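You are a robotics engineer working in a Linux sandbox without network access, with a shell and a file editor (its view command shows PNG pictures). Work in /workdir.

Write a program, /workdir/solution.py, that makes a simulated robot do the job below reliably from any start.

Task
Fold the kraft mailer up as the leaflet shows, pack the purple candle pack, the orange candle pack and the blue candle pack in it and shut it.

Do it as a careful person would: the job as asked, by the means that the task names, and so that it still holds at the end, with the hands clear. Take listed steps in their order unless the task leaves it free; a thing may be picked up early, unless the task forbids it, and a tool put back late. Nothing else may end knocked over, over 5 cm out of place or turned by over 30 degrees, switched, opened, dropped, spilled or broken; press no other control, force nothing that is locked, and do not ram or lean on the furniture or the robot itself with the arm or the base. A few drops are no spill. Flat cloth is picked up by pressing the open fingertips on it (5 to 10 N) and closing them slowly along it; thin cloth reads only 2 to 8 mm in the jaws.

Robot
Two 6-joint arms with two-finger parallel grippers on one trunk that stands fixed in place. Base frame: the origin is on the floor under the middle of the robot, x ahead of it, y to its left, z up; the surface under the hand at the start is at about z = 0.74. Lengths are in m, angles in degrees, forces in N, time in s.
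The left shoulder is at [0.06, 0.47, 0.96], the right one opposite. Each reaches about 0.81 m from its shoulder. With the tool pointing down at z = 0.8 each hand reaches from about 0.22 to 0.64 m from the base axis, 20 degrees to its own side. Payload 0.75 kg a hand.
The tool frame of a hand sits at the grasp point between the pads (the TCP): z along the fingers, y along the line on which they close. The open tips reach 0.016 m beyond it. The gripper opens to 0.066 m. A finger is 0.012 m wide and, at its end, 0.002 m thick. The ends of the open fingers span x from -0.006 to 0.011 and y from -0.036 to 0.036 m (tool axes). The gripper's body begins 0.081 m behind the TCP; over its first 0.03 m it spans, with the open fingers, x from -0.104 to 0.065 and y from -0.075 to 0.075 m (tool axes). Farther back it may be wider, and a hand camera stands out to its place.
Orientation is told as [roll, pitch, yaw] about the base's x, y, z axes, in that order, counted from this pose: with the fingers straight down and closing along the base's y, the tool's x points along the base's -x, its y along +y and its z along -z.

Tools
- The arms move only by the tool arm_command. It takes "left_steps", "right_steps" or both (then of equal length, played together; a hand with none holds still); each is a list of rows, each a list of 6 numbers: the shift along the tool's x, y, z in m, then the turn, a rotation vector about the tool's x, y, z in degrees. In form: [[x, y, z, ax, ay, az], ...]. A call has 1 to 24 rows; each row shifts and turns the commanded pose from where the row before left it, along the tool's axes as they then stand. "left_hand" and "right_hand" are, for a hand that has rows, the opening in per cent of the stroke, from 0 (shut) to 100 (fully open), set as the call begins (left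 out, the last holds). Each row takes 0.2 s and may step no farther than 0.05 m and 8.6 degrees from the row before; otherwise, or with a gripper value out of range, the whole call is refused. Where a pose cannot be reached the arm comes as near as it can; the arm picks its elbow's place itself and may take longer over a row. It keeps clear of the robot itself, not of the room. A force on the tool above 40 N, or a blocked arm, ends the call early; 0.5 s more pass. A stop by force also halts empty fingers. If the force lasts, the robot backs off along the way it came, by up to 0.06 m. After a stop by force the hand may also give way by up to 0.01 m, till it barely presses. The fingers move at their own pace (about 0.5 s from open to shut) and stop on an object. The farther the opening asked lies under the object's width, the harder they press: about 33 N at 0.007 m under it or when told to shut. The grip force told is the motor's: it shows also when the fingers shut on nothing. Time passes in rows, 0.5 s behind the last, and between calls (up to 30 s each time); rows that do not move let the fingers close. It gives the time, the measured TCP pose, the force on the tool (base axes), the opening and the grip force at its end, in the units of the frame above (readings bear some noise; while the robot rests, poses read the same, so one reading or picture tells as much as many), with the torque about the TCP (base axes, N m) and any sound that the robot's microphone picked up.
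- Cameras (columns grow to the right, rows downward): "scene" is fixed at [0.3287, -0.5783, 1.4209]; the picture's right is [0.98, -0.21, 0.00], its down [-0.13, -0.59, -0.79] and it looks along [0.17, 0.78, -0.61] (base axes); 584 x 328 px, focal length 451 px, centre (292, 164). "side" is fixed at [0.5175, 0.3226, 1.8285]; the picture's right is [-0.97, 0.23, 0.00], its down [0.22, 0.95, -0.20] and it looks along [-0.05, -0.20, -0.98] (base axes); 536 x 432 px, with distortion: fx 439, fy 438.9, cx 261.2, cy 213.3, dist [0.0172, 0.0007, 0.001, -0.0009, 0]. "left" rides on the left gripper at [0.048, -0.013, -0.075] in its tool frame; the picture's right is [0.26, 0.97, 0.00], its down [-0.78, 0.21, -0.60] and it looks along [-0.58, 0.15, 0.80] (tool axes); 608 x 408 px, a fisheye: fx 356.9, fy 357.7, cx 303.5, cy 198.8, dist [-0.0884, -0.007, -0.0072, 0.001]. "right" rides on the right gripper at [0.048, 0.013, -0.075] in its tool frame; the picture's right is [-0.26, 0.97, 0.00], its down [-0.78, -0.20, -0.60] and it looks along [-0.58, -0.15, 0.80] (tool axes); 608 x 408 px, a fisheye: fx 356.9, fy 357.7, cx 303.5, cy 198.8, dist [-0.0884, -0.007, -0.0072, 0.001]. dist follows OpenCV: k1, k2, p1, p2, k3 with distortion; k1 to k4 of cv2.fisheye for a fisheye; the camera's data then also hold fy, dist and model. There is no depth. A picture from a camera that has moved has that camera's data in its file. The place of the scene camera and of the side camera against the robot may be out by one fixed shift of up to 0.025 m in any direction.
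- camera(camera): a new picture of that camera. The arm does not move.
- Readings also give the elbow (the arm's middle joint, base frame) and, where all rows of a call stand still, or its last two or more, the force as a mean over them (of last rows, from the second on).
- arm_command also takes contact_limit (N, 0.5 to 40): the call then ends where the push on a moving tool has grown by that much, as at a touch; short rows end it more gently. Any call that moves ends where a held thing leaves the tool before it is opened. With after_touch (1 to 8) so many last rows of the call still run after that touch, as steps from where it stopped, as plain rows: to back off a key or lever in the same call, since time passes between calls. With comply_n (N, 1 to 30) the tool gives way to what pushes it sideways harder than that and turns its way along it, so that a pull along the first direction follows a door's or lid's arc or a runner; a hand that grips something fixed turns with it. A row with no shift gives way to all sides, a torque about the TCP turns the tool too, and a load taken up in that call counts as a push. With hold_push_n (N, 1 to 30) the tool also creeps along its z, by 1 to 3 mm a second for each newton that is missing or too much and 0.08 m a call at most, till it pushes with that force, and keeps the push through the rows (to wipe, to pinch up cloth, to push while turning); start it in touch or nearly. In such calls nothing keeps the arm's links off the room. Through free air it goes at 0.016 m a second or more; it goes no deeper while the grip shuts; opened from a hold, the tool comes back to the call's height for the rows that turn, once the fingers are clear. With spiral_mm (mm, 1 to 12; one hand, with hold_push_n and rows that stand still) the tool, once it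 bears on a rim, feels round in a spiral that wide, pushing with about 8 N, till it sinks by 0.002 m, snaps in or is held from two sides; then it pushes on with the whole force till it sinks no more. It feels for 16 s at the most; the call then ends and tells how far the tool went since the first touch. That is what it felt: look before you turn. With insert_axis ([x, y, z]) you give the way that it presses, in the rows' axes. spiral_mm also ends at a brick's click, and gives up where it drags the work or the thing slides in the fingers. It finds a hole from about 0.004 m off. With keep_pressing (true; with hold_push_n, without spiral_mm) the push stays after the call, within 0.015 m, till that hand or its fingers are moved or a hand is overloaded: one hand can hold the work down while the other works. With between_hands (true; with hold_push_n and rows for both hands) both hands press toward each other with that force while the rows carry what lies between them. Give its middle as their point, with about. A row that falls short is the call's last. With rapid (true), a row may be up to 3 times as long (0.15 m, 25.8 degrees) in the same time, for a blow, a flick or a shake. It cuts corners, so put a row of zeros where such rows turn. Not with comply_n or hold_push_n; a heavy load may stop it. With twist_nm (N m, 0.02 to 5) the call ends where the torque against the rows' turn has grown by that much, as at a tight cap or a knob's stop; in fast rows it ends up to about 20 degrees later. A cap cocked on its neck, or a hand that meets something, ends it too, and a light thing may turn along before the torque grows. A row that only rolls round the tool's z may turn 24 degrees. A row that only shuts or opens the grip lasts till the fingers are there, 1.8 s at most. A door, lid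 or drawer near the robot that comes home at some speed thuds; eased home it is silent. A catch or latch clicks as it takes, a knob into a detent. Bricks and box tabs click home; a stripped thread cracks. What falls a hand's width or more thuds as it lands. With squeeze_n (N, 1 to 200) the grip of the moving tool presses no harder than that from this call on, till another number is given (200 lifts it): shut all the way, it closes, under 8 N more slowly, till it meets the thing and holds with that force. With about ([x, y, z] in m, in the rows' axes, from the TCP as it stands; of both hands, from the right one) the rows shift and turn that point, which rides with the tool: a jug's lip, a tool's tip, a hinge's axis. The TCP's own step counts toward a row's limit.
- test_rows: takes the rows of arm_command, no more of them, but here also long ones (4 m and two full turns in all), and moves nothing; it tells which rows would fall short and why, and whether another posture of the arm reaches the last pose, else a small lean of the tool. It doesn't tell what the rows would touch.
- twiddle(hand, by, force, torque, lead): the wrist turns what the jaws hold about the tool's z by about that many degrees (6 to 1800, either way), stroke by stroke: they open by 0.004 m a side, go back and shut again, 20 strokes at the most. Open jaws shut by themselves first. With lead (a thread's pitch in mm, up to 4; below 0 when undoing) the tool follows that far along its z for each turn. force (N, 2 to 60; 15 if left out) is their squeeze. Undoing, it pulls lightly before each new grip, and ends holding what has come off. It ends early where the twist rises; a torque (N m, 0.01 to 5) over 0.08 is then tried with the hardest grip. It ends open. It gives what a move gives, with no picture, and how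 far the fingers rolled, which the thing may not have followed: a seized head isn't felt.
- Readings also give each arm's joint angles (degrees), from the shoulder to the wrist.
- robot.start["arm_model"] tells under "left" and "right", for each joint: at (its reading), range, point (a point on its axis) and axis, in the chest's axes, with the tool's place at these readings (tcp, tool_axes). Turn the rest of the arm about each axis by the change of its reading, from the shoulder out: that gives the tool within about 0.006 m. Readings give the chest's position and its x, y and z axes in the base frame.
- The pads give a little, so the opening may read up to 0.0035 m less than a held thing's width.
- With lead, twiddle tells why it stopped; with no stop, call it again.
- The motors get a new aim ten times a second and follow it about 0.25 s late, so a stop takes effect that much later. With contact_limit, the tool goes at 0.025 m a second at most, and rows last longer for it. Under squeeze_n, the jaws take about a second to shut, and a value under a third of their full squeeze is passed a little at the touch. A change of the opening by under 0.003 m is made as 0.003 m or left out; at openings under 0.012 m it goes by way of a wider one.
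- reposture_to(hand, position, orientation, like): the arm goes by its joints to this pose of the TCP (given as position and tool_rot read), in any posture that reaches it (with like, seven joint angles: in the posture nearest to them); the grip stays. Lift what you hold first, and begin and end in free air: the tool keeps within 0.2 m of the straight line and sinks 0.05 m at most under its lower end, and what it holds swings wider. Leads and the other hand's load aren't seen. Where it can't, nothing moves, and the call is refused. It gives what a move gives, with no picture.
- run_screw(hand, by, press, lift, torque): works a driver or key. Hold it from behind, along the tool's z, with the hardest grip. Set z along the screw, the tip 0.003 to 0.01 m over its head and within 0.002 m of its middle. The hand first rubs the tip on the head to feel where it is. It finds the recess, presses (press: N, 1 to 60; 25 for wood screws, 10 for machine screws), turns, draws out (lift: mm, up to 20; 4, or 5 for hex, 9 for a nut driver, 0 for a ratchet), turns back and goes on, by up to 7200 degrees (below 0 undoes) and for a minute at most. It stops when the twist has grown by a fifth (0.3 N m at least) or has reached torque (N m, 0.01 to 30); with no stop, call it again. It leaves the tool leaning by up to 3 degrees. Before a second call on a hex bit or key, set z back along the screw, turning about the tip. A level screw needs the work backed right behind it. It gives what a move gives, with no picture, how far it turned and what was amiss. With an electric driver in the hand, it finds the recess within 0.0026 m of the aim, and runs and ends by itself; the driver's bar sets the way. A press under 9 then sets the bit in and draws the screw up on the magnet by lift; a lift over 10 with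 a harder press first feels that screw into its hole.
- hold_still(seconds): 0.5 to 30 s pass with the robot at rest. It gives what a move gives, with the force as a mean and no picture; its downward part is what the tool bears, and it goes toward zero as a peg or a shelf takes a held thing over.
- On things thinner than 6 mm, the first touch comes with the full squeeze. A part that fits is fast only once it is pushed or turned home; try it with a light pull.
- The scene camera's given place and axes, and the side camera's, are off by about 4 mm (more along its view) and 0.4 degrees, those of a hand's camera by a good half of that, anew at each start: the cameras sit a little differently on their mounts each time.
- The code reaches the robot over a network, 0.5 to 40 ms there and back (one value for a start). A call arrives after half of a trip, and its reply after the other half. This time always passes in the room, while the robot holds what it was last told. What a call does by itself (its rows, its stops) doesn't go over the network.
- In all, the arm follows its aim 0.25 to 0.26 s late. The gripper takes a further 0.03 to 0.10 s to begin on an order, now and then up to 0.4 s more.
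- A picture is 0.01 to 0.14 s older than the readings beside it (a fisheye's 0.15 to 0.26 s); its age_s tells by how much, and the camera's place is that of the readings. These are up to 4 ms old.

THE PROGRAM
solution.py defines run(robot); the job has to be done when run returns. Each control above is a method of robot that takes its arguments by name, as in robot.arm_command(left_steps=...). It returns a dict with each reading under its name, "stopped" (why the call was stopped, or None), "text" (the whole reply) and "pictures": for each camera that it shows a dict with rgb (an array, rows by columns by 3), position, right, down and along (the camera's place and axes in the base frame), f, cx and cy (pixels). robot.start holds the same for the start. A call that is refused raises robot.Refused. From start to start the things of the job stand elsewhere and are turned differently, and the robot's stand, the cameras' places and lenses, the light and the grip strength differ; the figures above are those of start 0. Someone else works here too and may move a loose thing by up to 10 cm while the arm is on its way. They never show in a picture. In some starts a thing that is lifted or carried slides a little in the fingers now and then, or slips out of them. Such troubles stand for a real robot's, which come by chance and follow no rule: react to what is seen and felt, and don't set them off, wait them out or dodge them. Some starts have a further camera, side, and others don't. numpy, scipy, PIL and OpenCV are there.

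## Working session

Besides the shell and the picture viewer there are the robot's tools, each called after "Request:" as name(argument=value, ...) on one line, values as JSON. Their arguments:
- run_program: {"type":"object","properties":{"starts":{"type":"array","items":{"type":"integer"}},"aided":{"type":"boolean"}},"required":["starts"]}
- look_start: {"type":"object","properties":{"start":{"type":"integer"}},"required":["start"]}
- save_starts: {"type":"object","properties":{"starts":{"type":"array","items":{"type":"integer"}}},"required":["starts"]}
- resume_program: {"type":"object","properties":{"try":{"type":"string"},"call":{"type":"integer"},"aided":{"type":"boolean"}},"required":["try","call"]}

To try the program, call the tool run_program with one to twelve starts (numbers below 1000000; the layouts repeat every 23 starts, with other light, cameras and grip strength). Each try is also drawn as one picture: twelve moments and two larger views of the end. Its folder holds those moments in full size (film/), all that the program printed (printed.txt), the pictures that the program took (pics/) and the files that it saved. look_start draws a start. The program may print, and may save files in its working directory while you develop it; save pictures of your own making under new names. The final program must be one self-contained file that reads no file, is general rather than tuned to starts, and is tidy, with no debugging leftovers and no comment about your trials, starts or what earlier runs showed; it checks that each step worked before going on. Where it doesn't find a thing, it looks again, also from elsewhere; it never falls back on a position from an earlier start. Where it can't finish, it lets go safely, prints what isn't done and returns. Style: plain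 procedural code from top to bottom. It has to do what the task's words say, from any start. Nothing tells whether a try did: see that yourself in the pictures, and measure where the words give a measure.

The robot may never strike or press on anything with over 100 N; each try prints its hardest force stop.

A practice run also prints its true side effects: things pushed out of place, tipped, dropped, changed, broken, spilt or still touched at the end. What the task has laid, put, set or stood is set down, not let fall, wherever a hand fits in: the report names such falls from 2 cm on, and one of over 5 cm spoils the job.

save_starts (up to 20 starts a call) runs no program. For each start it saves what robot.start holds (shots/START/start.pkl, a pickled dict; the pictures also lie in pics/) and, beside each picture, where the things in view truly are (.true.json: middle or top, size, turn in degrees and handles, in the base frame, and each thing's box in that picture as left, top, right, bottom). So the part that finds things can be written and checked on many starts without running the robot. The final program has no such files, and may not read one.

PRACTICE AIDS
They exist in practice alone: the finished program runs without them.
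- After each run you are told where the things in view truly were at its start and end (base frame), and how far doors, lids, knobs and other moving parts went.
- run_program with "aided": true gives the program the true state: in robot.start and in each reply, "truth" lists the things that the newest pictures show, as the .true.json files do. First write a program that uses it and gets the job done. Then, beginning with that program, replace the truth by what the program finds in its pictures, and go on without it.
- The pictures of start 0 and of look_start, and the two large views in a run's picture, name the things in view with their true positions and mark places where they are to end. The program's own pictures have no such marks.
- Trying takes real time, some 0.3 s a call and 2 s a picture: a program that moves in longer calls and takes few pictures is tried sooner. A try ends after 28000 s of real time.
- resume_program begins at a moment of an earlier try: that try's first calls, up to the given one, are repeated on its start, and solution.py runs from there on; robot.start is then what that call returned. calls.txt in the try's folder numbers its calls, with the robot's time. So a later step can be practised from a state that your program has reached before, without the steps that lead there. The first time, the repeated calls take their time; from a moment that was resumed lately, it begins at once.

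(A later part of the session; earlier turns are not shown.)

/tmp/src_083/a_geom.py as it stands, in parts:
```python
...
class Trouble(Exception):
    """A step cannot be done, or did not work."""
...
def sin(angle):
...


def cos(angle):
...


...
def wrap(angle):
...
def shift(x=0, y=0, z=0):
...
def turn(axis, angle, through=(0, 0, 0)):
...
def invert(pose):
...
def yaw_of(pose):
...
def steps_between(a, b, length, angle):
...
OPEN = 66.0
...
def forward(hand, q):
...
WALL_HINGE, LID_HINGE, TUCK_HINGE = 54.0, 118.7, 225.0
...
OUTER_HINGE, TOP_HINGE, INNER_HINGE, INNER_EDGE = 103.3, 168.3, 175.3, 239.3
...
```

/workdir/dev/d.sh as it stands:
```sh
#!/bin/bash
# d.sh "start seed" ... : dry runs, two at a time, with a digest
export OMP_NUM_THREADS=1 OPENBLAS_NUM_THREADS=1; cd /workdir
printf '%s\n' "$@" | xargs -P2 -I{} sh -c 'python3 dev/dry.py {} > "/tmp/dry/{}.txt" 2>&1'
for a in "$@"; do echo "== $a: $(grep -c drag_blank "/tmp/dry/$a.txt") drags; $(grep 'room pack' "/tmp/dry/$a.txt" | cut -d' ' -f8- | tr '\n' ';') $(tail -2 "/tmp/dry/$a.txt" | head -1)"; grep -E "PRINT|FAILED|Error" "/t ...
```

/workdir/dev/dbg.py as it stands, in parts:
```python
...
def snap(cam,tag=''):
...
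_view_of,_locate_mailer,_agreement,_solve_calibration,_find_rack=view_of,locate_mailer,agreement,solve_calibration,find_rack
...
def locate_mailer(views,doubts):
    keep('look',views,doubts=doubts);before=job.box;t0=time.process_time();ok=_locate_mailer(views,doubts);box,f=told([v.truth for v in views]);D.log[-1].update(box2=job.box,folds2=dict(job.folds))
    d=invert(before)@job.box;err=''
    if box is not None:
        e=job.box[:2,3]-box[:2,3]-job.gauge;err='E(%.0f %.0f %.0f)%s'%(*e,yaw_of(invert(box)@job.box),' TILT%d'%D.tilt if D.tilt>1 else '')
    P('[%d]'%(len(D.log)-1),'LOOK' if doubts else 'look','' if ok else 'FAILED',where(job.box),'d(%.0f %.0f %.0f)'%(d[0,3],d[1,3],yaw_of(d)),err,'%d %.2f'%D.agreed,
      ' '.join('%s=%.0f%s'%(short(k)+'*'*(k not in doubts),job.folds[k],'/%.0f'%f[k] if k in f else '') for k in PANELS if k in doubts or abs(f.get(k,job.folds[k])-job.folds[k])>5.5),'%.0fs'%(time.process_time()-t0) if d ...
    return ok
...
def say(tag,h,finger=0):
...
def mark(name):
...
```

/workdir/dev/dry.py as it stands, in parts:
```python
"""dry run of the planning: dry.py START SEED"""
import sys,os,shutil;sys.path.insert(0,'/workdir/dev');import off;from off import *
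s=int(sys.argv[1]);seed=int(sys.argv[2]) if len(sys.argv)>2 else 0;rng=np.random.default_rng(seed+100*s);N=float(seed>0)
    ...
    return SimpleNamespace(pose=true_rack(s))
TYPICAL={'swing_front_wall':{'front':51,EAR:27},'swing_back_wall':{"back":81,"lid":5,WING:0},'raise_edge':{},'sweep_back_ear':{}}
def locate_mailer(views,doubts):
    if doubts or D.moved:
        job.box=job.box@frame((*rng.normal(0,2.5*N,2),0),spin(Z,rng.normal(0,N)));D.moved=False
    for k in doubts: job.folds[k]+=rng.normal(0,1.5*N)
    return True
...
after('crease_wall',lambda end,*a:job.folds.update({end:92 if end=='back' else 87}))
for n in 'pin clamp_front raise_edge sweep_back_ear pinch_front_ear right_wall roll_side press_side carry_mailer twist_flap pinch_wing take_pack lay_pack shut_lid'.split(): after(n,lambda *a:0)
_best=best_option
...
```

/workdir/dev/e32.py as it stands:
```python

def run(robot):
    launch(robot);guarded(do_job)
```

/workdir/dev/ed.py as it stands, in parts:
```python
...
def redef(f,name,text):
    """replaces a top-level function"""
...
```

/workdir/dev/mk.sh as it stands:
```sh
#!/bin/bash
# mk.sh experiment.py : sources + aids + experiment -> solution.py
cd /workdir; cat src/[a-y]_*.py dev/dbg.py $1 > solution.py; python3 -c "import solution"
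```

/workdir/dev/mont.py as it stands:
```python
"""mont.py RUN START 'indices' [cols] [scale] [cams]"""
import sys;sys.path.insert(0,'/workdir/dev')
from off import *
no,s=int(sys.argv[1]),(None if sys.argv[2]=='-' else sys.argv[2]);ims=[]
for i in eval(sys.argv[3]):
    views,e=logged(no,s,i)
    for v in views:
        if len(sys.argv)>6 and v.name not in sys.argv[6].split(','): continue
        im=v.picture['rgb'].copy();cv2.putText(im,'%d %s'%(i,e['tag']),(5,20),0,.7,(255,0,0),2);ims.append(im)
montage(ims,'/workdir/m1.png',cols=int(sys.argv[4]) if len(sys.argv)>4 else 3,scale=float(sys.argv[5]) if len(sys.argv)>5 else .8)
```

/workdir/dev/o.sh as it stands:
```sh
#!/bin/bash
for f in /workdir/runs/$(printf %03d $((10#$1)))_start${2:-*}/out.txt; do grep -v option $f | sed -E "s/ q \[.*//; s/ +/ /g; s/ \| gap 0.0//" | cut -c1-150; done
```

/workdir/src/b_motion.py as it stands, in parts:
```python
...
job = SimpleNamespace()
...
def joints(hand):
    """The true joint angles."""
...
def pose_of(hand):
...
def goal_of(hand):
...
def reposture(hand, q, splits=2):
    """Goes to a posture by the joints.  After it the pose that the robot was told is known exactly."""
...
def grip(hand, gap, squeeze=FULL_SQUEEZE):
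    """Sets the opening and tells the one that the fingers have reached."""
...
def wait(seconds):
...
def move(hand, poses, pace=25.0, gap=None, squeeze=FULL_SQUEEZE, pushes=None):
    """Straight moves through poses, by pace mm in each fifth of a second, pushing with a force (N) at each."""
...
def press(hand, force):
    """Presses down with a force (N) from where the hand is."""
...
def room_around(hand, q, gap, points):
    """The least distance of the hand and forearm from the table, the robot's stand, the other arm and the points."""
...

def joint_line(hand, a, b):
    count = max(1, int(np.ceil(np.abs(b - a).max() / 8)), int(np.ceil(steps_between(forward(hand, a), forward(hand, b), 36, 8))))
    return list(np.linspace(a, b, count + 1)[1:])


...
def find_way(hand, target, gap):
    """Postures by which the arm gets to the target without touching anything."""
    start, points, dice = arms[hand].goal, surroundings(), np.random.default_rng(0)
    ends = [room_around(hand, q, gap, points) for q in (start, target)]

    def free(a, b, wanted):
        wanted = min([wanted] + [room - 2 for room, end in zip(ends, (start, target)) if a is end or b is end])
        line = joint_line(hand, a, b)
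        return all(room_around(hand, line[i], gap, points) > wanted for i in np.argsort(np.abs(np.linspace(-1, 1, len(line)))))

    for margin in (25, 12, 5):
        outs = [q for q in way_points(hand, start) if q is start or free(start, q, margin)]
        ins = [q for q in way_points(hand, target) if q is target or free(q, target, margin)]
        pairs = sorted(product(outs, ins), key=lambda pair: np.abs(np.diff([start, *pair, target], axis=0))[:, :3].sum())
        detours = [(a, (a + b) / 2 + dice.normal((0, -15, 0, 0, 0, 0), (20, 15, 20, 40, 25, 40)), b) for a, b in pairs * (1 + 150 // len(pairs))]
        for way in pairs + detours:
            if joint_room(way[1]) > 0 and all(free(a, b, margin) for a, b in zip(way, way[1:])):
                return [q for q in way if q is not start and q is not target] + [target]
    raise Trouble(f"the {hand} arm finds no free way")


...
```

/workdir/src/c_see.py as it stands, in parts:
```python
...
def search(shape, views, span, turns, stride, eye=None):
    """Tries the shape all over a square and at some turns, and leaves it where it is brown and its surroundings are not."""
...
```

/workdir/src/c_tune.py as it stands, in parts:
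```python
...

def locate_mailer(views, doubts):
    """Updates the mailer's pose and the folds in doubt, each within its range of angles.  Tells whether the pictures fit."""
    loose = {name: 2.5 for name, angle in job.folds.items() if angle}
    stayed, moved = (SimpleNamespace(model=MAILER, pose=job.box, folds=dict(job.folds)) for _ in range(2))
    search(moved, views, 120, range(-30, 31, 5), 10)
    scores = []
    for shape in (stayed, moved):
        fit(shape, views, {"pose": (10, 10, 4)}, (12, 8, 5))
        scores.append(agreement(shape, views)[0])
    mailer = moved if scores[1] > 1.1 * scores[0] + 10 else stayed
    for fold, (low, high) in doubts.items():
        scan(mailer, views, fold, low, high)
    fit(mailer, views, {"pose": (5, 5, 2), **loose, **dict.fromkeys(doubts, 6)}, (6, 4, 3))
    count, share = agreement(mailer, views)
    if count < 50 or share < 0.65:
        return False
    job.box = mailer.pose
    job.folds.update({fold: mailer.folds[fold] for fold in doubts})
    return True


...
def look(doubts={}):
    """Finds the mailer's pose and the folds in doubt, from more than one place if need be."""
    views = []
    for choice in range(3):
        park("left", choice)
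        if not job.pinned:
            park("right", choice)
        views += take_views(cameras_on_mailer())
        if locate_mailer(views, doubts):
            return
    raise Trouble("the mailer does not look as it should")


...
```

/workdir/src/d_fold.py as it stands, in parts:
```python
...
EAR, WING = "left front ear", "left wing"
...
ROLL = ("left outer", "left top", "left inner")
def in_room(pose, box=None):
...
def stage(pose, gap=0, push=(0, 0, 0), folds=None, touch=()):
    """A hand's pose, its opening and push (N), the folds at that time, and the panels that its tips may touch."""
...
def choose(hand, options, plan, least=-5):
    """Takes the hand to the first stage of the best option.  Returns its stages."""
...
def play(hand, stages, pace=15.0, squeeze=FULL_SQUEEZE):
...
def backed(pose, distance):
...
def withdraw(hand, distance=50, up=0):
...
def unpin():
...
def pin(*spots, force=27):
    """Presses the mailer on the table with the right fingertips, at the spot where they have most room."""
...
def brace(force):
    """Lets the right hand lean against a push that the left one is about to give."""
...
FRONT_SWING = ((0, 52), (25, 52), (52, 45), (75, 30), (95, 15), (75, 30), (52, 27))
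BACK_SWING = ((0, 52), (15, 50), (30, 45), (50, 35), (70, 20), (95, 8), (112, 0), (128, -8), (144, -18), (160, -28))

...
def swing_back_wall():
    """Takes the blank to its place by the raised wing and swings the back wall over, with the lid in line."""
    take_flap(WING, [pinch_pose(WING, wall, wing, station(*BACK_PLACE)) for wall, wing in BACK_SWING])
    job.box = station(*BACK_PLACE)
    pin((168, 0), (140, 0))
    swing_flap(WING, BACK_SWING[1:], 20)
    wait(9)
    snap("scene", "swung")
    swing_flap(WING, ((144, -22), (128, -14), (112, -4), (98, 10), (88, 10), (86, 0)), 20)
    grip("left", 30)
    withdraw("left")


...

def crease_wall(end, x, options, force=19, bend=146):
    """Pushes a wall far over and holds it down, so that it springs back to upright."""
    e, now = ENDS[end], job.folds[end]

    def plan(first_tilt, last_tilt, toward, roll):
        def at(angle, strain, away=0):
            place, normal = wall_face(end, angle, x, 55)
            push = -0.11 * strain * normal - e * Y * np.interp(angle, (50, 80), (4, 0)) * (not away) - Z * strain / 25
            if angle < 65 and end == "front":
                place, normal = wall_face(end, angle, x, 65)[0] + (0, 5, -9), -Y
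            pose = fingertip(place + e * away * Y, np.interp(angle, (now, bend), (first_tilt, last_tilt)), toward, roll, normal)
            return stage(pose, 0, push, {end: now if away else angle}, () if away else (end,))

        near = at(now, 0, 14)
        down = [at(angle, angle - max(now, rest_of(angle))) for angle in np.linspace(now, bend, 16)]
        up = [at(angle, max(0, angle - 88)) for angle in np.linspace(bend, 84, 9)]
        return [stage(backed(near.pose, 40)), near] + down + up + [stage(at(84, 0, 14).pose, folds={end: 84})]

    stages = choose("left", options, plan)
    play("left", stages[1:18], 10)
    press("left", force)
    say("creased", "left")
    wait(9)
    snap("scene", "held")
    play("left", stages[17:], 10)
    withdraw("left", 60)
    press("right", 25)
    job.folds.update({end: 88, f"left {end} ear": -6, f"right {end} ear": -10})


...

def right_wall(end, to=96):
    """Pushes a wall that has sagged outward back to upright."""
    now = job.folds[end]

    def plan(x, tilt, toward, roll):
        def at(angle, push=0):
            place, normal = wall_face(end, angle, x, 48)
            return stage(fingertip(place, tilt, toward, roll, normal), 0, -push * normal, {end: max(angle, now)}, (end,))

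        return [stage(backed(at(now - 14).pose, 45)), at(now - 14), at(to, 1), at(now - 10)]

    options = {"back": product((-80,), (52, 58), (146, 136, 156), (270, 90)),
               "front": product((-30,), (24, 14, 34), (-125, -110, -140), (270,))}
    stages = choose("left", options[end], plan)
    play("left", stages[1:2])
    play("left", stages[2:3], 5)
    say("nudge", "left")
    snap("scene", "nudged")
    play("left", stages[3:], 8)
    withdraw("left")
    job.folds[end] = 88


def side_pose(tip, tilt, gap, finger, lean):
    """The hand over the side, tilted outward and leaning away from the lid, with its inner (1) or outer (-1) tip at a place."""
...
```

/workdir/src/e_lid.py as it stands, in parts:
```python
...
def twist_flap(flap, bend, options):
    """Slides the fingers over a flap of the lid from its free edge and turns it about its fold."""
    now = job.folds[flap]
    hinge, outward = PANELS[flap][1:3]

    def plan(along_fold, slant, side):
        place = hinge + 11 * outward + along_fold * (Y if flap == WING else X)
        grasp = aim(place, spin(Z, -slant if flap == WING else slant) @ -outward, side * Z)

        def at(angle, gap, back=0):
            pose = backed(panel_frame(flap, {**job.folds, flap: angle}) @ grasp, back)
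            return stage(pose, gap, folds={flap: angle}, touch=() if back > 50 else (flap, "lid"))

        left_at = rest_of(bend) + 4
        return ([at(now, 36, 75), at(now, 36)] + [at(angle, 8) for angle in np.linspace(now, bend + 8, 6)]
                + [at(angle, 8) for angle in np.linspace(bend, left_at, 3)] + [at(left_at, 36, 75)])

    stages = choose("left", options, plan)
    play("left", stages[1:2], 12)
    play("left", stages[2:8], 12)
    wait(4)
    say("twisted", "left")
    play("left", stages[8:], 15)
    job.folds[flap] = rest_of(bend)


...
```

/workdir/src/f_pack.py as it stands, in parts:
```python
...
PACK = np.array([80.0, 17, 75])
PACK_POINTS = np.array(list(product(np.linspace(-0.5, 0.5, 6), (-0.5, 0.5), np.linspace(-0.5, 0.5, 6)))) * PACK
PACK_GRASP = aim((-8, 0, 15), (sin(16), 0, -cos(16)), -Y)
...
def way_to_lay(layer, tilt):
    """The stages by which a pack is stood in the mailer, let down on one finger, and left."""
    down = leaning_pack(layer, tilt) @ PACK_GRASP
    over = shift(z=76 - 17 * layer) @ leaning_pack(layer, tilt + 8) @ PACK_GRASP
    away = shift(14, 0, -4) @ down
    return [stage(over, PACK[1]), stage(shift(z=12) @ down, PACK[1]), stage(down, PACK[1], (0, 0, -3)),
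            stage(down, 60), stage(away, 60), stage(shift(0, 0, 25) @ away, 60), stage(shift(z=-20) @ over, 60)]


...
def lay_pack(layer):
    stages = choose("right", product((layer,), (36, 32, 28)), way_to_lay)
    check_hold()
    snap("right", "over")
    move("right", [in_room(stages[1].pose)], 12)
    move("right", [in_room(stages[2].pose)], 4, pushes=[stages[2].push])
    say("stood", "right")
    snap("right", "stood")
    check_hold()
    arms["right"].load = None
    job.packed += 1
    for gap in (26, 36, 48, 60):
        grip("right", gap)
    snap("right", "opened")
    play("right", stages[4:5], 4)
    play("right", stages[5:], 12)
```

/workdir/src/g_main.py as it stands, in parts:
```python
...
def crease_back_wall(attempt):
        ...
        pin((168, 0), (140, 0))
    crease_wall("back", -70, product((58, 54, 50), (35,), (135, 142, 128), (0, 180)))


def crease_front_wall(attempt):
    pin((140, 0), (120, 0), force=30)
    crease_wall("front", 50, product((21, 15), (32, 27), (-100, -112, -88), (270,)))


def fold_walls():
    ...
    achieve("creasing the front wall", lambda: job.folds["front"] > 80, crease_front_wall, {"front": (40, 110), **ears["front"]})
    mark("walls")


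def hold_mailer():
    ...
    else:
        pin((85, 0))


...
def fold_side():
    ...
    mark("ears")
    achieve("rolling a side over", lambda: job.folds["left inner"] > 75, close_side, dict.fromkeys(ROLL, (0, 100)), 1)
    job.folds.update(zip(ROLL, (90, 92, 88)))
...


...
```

```bash
cd /workdir; dev/o.sh 085 14 | sed -n '/MARK turned2/,$p' | cut -c1-140;  dev/o.sh 085 22 | grep -v " look " | sed -n '/MARK placed$/,$p' | grep -vE "~(over|stood|opened|laid)|lifted" | cut -c1-140; grep -h -E "LOOK|^#[0-9]+ t[0-9]+ (pin|arc)" runs/085_start14/out.txt | sed -n '/Lfrea=2/,/ba=/p' | cut -c1-110 | head -12
```

```text
#712 t1102 MARK turned2
#721 t1119 [77] look (404 179 -94) d(-0 0 -0) E(1 -0 0) 381 0.93 
#723 t1123 carrying l -101 -17 41 | err -1 -1 1 | F 1 1 6 | gap 8.4
#734 t1135 [78] look (369 151 -84) d(-1 1 0) E(1 -1 0) 462 0.97 
#734 t1135 MARK placed
#743 t1148 [79] rack (430 -79 -31) (430 -80 -31) 97 0.86
#748 t1153 rack still True 65 0.78
#751 t1158 gripped r 281 -8 61 | err -0 2 -1 | F 2 -1 1 | gap 15.9
#753 t1161 lifted r 281 -10 132 | err 0 -0 0 | F -0 1 -6 | gap 15.9
#758 t1167 [80] look FAILED (369 151 -84) d(0 0 0) E(-3 -138 -11) 126 0.45 Rwi*=92/104 
#758 t1167 PRINT Trouble with packing a candle pack: the mailer is not where it was.
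#765 t1174 [81] look FAILED (369 151 -84) d(0 0 0) E(-3 -139 -11) 128 0.45 
#772 t1182 [82] look FAILED (369 151 -84) d(0 0 0) E(-3 -139 -11) 261 0.40 
#779 t1194 [83] look FAILED (369 151 -84) d(0 0 0) E(-3 -139 -11) 543 0.56 
#779 t1194 FAILED Trouble('the mailer does not look as it should') look:1064 < achieve:1827 < pack_mailer:1976 < do_job:1998 < guarded:2115
#779 t1194 real 1670
#730 t1121 MARK placed
#739 t1132 [79] rack (362 -291 79) (355 -292 -102) 95 0.90
#744 t1140 rack still True 109 0.85
#749 t1147 gripped r 426 22 62 | err -1 -1 0 | F 0 1 3 | gap 16.2
#761 t1172 stood r -25 1 53 | err 1 1 1 | F -1 1 6 | gap 15.8
#771 t1182 packs (-31 10 11 y-95 t0)
#786 t1200 [86] rack (360 -291 79) (354 -292 -101) 105 1.00
#791 t1207 rack still True 137 0.88
#796 t1214 gripped r 395 -35 63 | err -1 2 1 | F -1 2 -1 | gap 15.8
#806 t1228 stood r -23 -1 72 | err 1 -1 1 | F 10 -4 8 | gap 15.8
#816 t1237 packs (-37 9 28 y84 t180) (-31 10 11 y-95 t0)
#831 t1256 [93] rack (360 -291 79) (354 -292 -101) 107 1.00
#836 t1262 rack still True 175 0.97
#841 t1269 gripped r 381 -99 61 | err 0 0 -1 | F 3 -3 2 | gap 15.8
#851 t1282 stood r -18 0 90 | err 1 0 2 | F 0 0 7 | gap 15.8
#861 t1291 packs (-32 12 44 y85 t180) (-38 10 28 y85 t180) (-31 10 11 y-95 t0)
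#867 t1297 MARK packed
#877 t1310 carrying l -100 -17 42 | err 0 -1 2 | F 1 0 5 | gap 8.6
#888 t1322 MARK placed2
#900 t1337 clamp r 29 -57 49 | err 1 -0 -0 | F -1 -1 30 | gap 2.2
#911 t1360 twisted l -95 42 120 | err -1 -1 1 | F -4 -3 3 | gap 8.3
#923 t1384 pinched l -63 49 127 | err -1 -1 0 | F -1 -5 2 | gap 11.2
#930 t1391 [105] LOOK (402 158 -95) d(1 0 0) E(-1 2 -1) 287 0.97 li=5/4 Lwi=91/96 Rwi*=90/99 1s
#930 t1391 MARK wing2
#938 t1406 !! arm_command stopped in row 12 (left hand): the held thing left the tool; the commanded pose is now the measured one ['stopped 
#941 t1422 twisted l -8 36 172 | err 2 -4 3 | F -1 -4 5 | gap 7.9
#948 t1434 [107] LOOK (407 156 -94) d(5 5 1) E(-1 2 -0) 303 0.94 li=7/8 tu=48 Rwi*=90/98 1s
#948 t1434 MARK tuck
#970 t1465 [110] ~swept (415 177 -94) li=24 tu=114 Lwi=95 Lto=87 Lin=93 Rwi=96
#977 t1475 [111] ~carried (411 178 -94) li=50 tu=124 Lwi=95 Lto=87 Lin=93
#982 t1483 home l -35 -38 75 | err -5 1 -2 | F 1 5 14 | gap 65.9
#983 t1483 [112] ~home (400 180 -93) li=91 tu=88 Lwi=95 Lto=87 Lin=93
#992 t1491 [113] LOOK (401 185 -93) d(-2 -14 2) E(-2 2 0) 544 0.89 li=90/91 tu=78 2s
#992 t1491 real 2145
#286 t407 [19] LOOK  (351 233 -104) d(1 2 0) E(0 -1 0) 553 0.93 fr=51/52 Lfrea=28/28 2s
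#296 t420 pin r 123 102 7 | err -2 0 1 | F 0 -0 26 | gap 0.0 q [ 67 59 67 107 -33 -80
#313 t442 arc l -119 181 33 | err -14 -3 -7 | F -10 -8 8 | gap 29.1 q [ -29 53 63 28 76 -27
#314 t443 arc l -106 181 42 | err -15 -3 -4 | F -10 -10 11 | gap 29.7 q [ -31 53 61 28 79 -27
#326 t464 [22] LOOK  (349 232 -103) d(3 1 1) E(0 0 0) 548 0.91 Lwi=31 1s
#343 t490 pin r 168 0 6 | err -0 0 1 | F 6 -1 25 | gap 0.0 q [ 69 51 80 113 -22 -92
#355 t520 [26] LOOK  (375 257 -97) d(-0 -1 1) E(1 -1 -0) 270 0.92 ba=81/81 li=6/5 Lwi=0/-1 2s
```

```bash
cd /workdir; sed -n '750,760p' runs/085_start14/calls.txt; grep -A4 "lifted r 281" runs/085_start14/out.txt | cut -c1-200; OMP_NUM_THREADS=1 python3 dev/mont.py 85 14 '[78,80]' 3 .8
```

```text
750 1155.7 s arm_command
751 1158.4 s arm_command
752 1159.2 s reposture_to
753 1160.9 s arm_command
754 1164.9 s arm_command
755 1165.7 s reposture_to
756 1166.7 s hold_still
757 1166.7 s camera
758 1166.8 s camera
759 1168.0 s reposture_to
760 1168.8 s reposture_to
#753 t1161 lifted r 281 -10 132 | err 0 -0 0 | F -0 1 -6 | gap 15.9 q [ 53 27 87 -18 66 -89
#753 t1161   option (0, 36) card -1 arm 9
#753 t1161   option (0, 32) card 2 arm 6
#758 t1167 [80] look FAILED (369 151 -84) d(0 0 0) E(-3 -138 -11) 126 0.45 Rwi*=92/104 
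#758 t1167 PRINT Trouble with packing a candle pack: the mailer is not where it was.
```

View /workdir/m1.png

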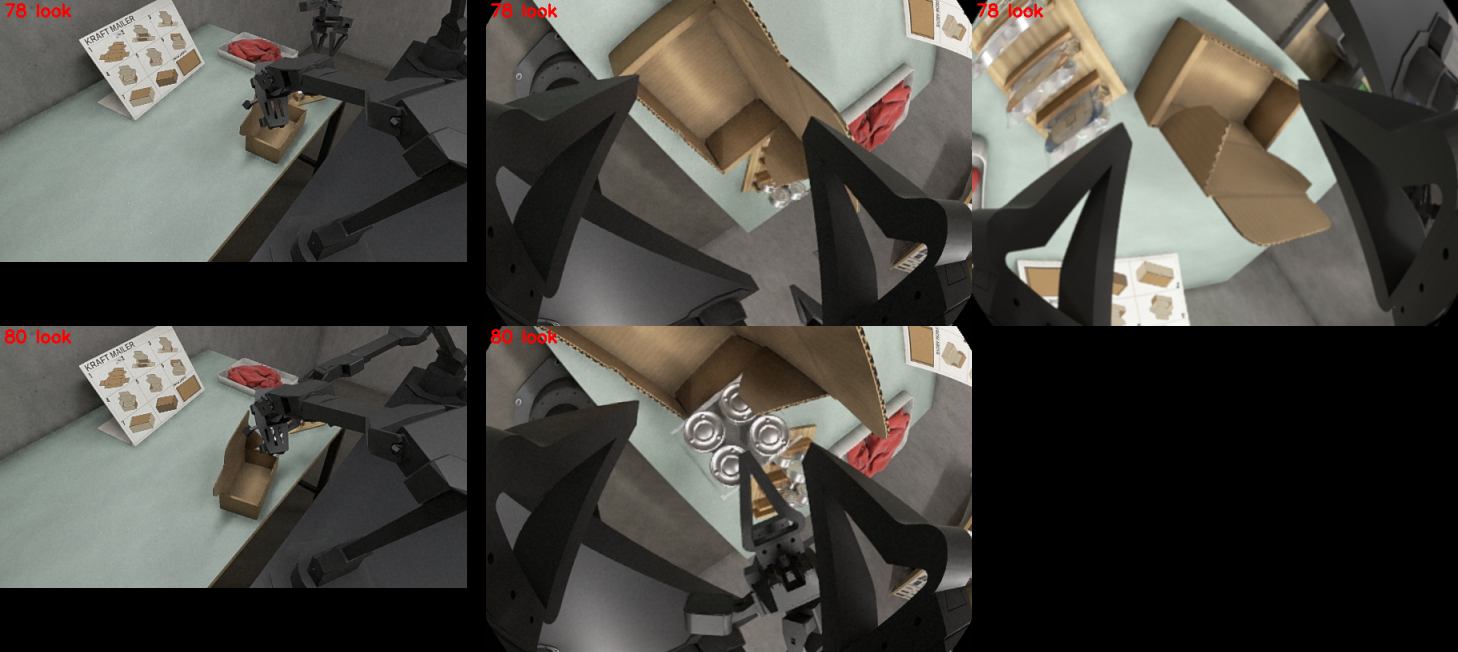

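```bash
cd /workdir; cat > /tmp/ed3.py <<'E'
import sys;sys.path.insert(0,'/workdir/dev');from ed import *
sub('d','(128, -8), (144, -18), (160, -28))','(128, -8), (144, -18))')
sub('d','((144, -22), (128, -14), (112, -4), (98, 10), (88, 10), (86, 0))','((128, -12), (112, -4), (98, 10), (86, 10), (78, 0))')
sub('d','def crease_wall(end, x, options,','def crease_wall(end, options,')
sub('d','def plan(first_tilt, last_tilt, toward, roll):','def plan(x, first_tilt, last_tilt, toward, roll):')
sub('d','''    stages = choose("left", options, plan)
    play("left", stages[1:18], 10)''','''    stages = choose("left", options, plan, -11)
    play("left", stages[1:18], 10)''')
sub('g','crease_wall("back", -70, product((58, 54, 50), (35,), (135, 142, 128), (0, 180)))','crease_wall("back", product((-82,), (55, 52, 58), (35,), (135, 142, 130), (0, 180)))')
sub('g','crease_wall("front", 50, product((21, 15),','crease_wall("front", product((50,), (21, 15),')
sub('d','def right_wall(end, to=96)','def right_wall(end, to=95)')
# ways
redef('b','joint_line','''
def joint_line(hand, a, b, stride=36):
    count = int(np.ceil(max(1, np.abs(b - a).max() / 8, steps_between(forward(hand, a), forward(hand, b), stride, stride / 4.5))))
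    return list(np.linspace(a, b, count + 1)[1:])
''')
sub('b','''    ends = [room_around(hand, q, gap, points) for q in (start, target)]

    def free(a, b, wanted):
        wanted = min([wanted] + [room - 2 for room, end in zip(ends, (start, target)) if a is end or b is end])
        line = joint_line(hand, a, b)
        return all(room_around(hand, line[i], gap, points) > wanted for i in np.argsort(np.abs(np.linspace(-1, 1, len(line)))))
''','''    ends = [(forward(hand, q), room_around(hand, q, gap, points)) for q in (start, target)]

    def roomy(q, margin):
        close_to_ends = [room - 2 + max(0, steps_between(pose, forward(hand, q), 5, 2) - 10) for pose, room in ends]
        return room_around(hand, q, gap, points) > min(margin, *close_to_ends)

    def free(a, b, margin):
        line = joint_line(hand, a, b, 10 + margin)
        return all(roomy(line[i], margin) for i in np.argsort(np.abs(np.linspace(-1, 1, len(line)))))
''')
sub('f','np.linspace(-0.5, 0.5, 6), (-0.5, 0.5), np.linspace(-0.5, 0.5, 6)','np.linspace(-0.5, 0.5, 12), (-0.5, 0.5), np.linspace(-0.5, 0.5, 12)')
sub('f','over = shift(z=76 - 17 * layer) @','over = shift(0, -12, 78 - 17 * layer) @')
sub('f','return [stage(over, PACK[1]), stage(shift(z=12) @ down, PACK[1]),','return [stage(over, PACK[1]), stage(shift(y=8) @ over, PACK[1]), stage(shift(z=12) @ down, PACK[1]),')
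sub('f','''    move("right", [in_room(stages[1].pose)], 12)
    move("right", [in_room(stages[2].pose)], 4, pushes=[stages[2].push])''','''    move("right", [in_room(at.pose) for at in stages[1:3]], 12)
    move("right", [in_room(stages[3].pose)], 4, pushes=[stages[3].push])''')
sub('f','''    play("right", stages[4:5], 4)
    play("right", stages[5:], 12)''','''    play("right", stages[5:6], 4)
    play("right", stages[6:], 12)''')
sub('f','stage(shift(z=-20) @ over, 60)]','stage(shift(0, 6, -20) @ over, 60)]')
sub('t','def locate_mailer(views, doubts):','def locate_mailer(views, doubts, span=120):')
sub('t','search(moved, views, 120,','search(moved, views, span,')
sub('t','if locate_mailer(views, doubts):\n            return','if locate_mailer(views, doubts, 120 + 60 * choice):\n            return')
sub('D','def locate_mailer(views,doubts):','def locate_mailer(views,doubts,*a):')
sub('D','ok=_locate_mailer(views,doubts)','ok=_locate_mailer(views,doubts,*a)')
sub('dev/dry.py','def locate_mailer(views,doubts):','def locate_mailer(views,doubts,*a):')
sub('dev/dry.py','"back":81,"lid":5,WING:0','"back":76,"lid":1,WING:-2',9)
redef('d','roll_side','''
def roll_side(radius=28):
    """Gets under the side while the right hand tips the mailer up.  Stands the side up, rolls it over the ears by
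    a push close to its top, straddles it and squeezes it shut.  A side that has sprung back is taken up where it is."""
    outer, top = job.folds["left outer"], job.folds["left top"]

    def plan(y, lean, roll):
        def at(x, z, tilt, gap, finger, folds, push=(0, 0, 0), dy=0):
            pose = side_pose((x, y + dy, z), tilt, gap, finger, lean) @ turn(Z, roll)
            return stage(pose, gap, push, dict(zip(ROLL, folds)), ROLL)

        under = [at(x, z, 48, 0, 1, (17, 0, 0)) for x, z in ((-258, 40), (-256, 9), (-224, 9))]
        up = [at(x, z, tilt, gap, 1, (max(angle, outer), 0, 0)) for x, z, tilt, gap, angle in (
            (-219, 16, 48, 0, 19), (-207, 42, 48, 0, 31), (-186, 70, 48, 0, 45), (-160, 89, 50, 0, 60),
            (-133, 70 + radius, 54, 30, 75), (-107, 66.5 + radius, 54, 56, 90)) if angle > outer - 28]
        over = [at(-OUTER_HINGE + radius * sin(angle), 66.5 + radius * cos(angle), 54, 56, 1, (90, angle, 0),
                   (force * cos(angle), 0, -force * sin(angle))) for angle, force in ((10, 3), (25, 6), (45, 6), (70, 6), (95, 6))]
        astride = [at(x, z, tilt, gap, -1, (90, 92, inner), (0, 0, -force), dy) for x, dy, z, tilt, gap, inner, force in (
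            (-105, 0, 24, 42, 48, 20, 8), (-105, 0, 24, 30, 42, 40, 6), (-105, 2, 22, 18, 38, 50, 2), (-105, 4, 21, 6, 36, 55, 0),
            (-105.5, 6, 21, -6, 36, 60, 0), (-110, 8, 21, -12, 36, 60, 0), (-103, 8, 26, -12, 0, 60, 0))]
        home = [at(-100, z, 0, 0, 0, (90, 80, 100), (0, 0, -force), 8) for z, force in ((21, 6), (16, 14))]
        if top > 25:
            lead = [at(x, z, 54, OPEN, -1, (angle, top, job.folds["left inner"])) for x, z, angle in (
                (-185, 45, outer), (-150, 30, outer), (-122, 30, max(outer, 62)), (-106, 28, 88))]
        elif outer > 25:
            lead = [stage(backed(up[0].pose, 40))] + up + over
        else:
            lead = under + up + over
        return lead + astride + home

    stages = choose("left", [(-22, 18, 0), (-22, 14, 0), (-14, 6, 180), (-14, 12, 180)], plan, -16)
    lead, astride, home = stages[1:-9], stages[-9:-2], stages[-2:]
    if max(outer, top) <= 25:
        play("left", lead[:1], 10)
        press("right", 0)
        held = goal_of("right")
        move("right", [job.box @ turn(Y, 4, OUTER_HINGE * X) @ turn(X, -14, WALL_HINGE * Y) @ invert(job.box) @ held], 8)
        play("left", lead[1:3], 8)
        move("right", [held], 8)
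        press("right", 28)
        lead = lead[3:]
    play("left", lead[:-5], 12)
    brace(4)
    play("left", lead[-5:], 5)
    say("over", "left", 1 if abs(wrap(yaw_of(stages[0].pose))) < 90 else -1)
    snap("scene", "over")
    if np.linalg.norm(pose_of("left")[:3, 3] - goal_of("left")[:3, 3]) > 17:
        raise Trouble("the side does not roll over")
    play("left", astride[:2], 5)
    brace(0)
    play("left", astride[2:-1], 12)
    play("left", astride[-1:], 4)
    wait(1)
    say("shut", "left")
    snap("left", "shut")
    grip("left", 0, 9)
    reposture("left", joints("left"))
    play("left", home, 5, 9)
    say("dragged", "left")
    snap("left", "dragged")
    grip("left", 30)
    withdraw("left", 80)
    job.folds.update(dict.fromkeys((*ROLL, "left front ear", "left back ear"), 90))
''')
sub('g','''dict.fromkeys(ROLL, (0, 100)), 1)''','''dict.fromkeys(ROLL, (0, 100)))''')
E
python3 /tmp/ed3.py; dev/d.sh "14 1" "5 2"; grep -h room "/tmp/dry/14 1.txt" "/tmp/dry/5 2.txt"| cut -d' ' -f7- | tr '\n' ';'
```

```text
== 14 1: 5 drags; 107 37;53 25;13 3; #530 t1220 real 74
== 5 2: 4 drags; 36 25;85 27;88 34; #533 t1247 real 70
((125, -30), 51, -87):8/1;((140, 0), 44, -126):8/10;((125, 102), 51, -155):8/11;((168, 0), 44, -140):8/18;(-82, 58, 35, 135, 180):0/1;((140, 0), 44, -126):8/12;(50, 21, 32, -88, 270):8/6;(54, 212):-5/13;(-80, 58, 136, 90):4/6;(12, 225, -1):2/3;(60, 50):8/10;(-22, 18, 0):-6/5;(-16, 50, 200):7/45;(20, 50):3/5;(50, 212):-2/26;(-80, 52, 146, 270):-4/0;(20, 225, -1):6/12;(-14, 6, 180):-2/8;(-16, 44, 200):8/36;(172, 35, 1):8/16;(15, 1):8/41;pack 107 37;(0, 32):0/5;pack 53 25;(1, 28):0/3;pack 13 3;(2, 28):-1/6;(30, 50):-1/18;(172, 15, -1):8/17;(15, 1):8/16;(-10, 35, -1):2/13;(-30, 35, -1):7/13;((125, -78), 36, -113):8/12;((140, 0), 44, -140):8/16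;((125, 102), 44, -155):8/11;((140, 0), 36, -140):8/13;(-82, 55, 35, 135, 180):-1/3;((140, 0), 44, -140):8/15;(50, 21, 32, -112, 270):6/7;(54, 212):-5/12;(-80, 58, 136, 90):4/6;(12, 225, -1):2/4;(50, 50):8/9;(-22, 18, 0):-4/4;(-16, 44, 200):8/41;(30, 38):8/2;(50, 204):-2/15;(-80, 58, 146, 270):1/4;(20, 225, -1):6/11;(-14, 12, 180):-4/6;(-8, 44, 200):8/36;(172, 25, 1):8/9;(15, 1):8/41;pack 36 25;(0, 28):7/12;pack 85 27;(1, 28):5/15;pack 88 34;(2, 28):3/19;(30, 50):-3/18;(172, 15, -1):8/16;(15, 1):8/14;(-10, 35, -1):3/12;(-30, 35, -1):7/7;
```

```bash
cd /workdir; dev/mk.sh dev/e32.py; dev/o.sh 085 2 | sed -n '/MARK walls/,/MARK ears/p' | cut -c1-120; for s in 0 3 5 9 18 22; do dev/o.sh 085 $s | grep -E "PRINT|d\(-?[0-9]{2} |d\(-?[0-9]+ -?[0-9]{2} " | sed -n '1,$p' | grep -v "rolling" | tail -n 3 | cut -c1-110| sed "s/^/$s /"; done
```

```text
#403 t556 MARK walls
#410 t570 [28] look (396 239 -94) d(-1 -1 -0) E(-3 2 1) 519 0.96 
#411 t574 ear l -68 47 23 | err -2 3 5 | F -2 4 -0
#413 t582 [29] ~held (393 231 -95) ba=74 Lbaea=162
#421 t591 [30] LOOK (396 238 -94) d(1 1 0) E(-1 2 1) 607 0.95 ba=74/74 Lbaea=97 2s
#427 t600 [31] look (398 239 -94) d(-1 1 -0) E(0 3 1) 596 0.96 
#429 t604 nudge l -80 53 51 | err -0 -1 1 | F -0 14 -5
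#430 t604 [32] ~nudged (393 231 -95) ba=92
#438 t614 [33] LOOK (396 238 -94) d(1 -2 0) E(-1 1 1) 593 0.95 ba=91/92 Lbaea=94 2s
#445 t626 [34] look (395 237 -94) d(1 -1 -0) E(-2 1 1) 447 0.97 
#447 t630 !! arm_command stopped in row 1 (left hand): the held thing left the tool; the commanded pose is now the measu
#449 t637 ear l -70 -53 43 | err 0 1 3 | F -1 2 0 | gap 10.2
#450 t637 [35] ~held (399 227 -96) fr=77 Lfrea=168
#458 t646 [36] LOOK (404 231 -97) d(5 10 -2) E(-1 2 0) 649 0.97 fr=79/78 Lfrea=103 2s
#465 t660 [37] look (404 229 -97) d(3 0 -0) E(-1 -1 0) 535 0.96 
#467 t664 nudge l -30 -56 52 | err 0 -1 2 | F -1 -7 2
#468 t664 [38] ~nudged (416 221 -98) ba=87
#476 t671 [39] LOOK (419 227 -98) d(-0 15 -1) E(-1 1 -0) 555 0.92 fr=81/81 Lfrea=99 2s
#482 t677 [40] look (419 226 -98) d(1 0 -0) E(-2 0 -0) 519 0.94 
#484 t681 nudge l -30 -54 52 | err 0 0 2 | F -2 -6 2
#485 t681 [41] ~nudged (430 218 -100) ba=86
#493 t688 [42] LOOK (432 225 -100) d(-1 13 -1) E(-2 2 0) 480 0.73 fr=83/83 Lfrea=99 2s
#499 t694 [43] look (433 225 -100) d(0 1 -0) E(-1 2 0) 506 0.84 
#501 t698 nudge l -29 -55 51 | err 1 0 1 | F -2 -7 2
#502 t698 [44] ~nudged (442 215 -101) ba=86
#510 t705 [45] LOOK (444 222 -101) d(1 11 -1) E(-3 3 -0) 495 0.76 fr=85/84 Lfrea=100 1s
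#510 t705 MARK ears
0 #253 t297 [14] look (418 230 -92) d(14 1 -6) E(1 0 1) 840 0.99 
0 #273 t316 [16] look (418 328 -100) d(-17 2 -8) E(-0 1 1) 929 0.99 
0 #293 t339 [18] look (425 229 -110) d(18 14 -9) E(1 1 0) 929 0.99 
3 #193 t270 [8] look (419 304 -90) d(-13 9 -9) E(2 1 -0) 1044 0.99 
3 #215 t293 [10] look (422 233 -96) d(13 6 -6) E(2 1 -0) 1059 0.99 
3 #256 t339 [14] look (422 228 -110) d(15 11 -5) E(2 0 -1) 970 0.99 
5 #199 t254 [8] look (417 227 -81) d(17 -4 -7) E(-0 -0 0) 803 0.99 
5 #220 t274 [10] look (418 330 -91) d(-20 6 -10) E(-0 0 -1) 881 1.00 
5 #240 t294 [12] look (420 257 -96) d(16 5 -6) E(-0 1 -0) 774 0.99 
9 #177 t239 [8] look (418 225 -88) d(14 0 -6) E(1 -0 -0) 586 0.99 
9 #195 t259 [10] look (421 327 -97) d(-21 7 -9) E(0 1 0) 670 0.99 
9 #635 t946 [64] LOOK (390 135 79) d(28 -4 5) E(1 -0 -0) 366 0.89 Lwi*=0/-20 Lou=51/50 Lto=-1/1 Lin=4/1 3s
18 #151 t205 [4] look (417 208 -90) d(10 18 -17) E(-0 1 0) 979 0.98 
18 #172 t227 [6] look (419 278 -98) d(12 3 -8) E(-1 1 1) 906 0.99 
18 #619 t886 [57] LOOK (395 117 82) d(44 -9 3) E(2 -0 -0) 718 0.93 Lou=39/39 Lto=-0/1 Lin=0/1 5s
22 #708 t1089 [76] look (411 175 -91) d(4 11 4) E(-2 1 0) 667 0.95 Rwi*=90/96 
22 #961 t1454 [108] look (415 182 -94) d(-26 7 0) E(-3 2 0) 439 0.96 Rwi*=90/96 
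22 #992 t1491 [113] LOOK (401 185 -93) d(-2 -14 2) E(-2 2 0) 544 0.89 li=90/91 tu=78 2s
```

```bash
cd /workdir; python3 - <<'E'
import sys;sys.path.insert(0,'/workdir/dev');from ed import *
sub('d','''    press("right", 25)
    job.folds.update({end: 88''','''    job.folds.update({end: 88''')
sub('g','''    mark("walls")''','''    unpin()
    mark("walls")''')
sub('g','pin((85, 0))','pin((80, 0), (92, 0))')
E
dev/d.sh "14 2" "0 1"; grep -h room "/tmp/dry/14 2.txt" "/tmp/dry/0 1.txt"| cut -d' ' -f7- | grep -A5 -E "\((80|92), 0" | tr '\n' ';'; dev/mk.sh dev/e32.py
```

```text
== 14 2: 5 drags; 103 37;47 25;3 3; #524 t1215 real 72
== 0 1: 6 drags; 100 43;92 41;80 33; #558 t1290 real 76
((92, 0), 44, -113):8/8;(54, 204):-5/17;(20, 225, -1):6/5;(60, 50):8/8;(-22, 18, 0):-3/6;(-8, 44, 200):8/49;--;((92, 0), 44, -113):8/8;(54, 204):-5/17;(-80, 58, 136, 90):4/1;(20, 225, -1):4/9;(60, 50):8/11;(-22, 18, 0):-4/6;
```

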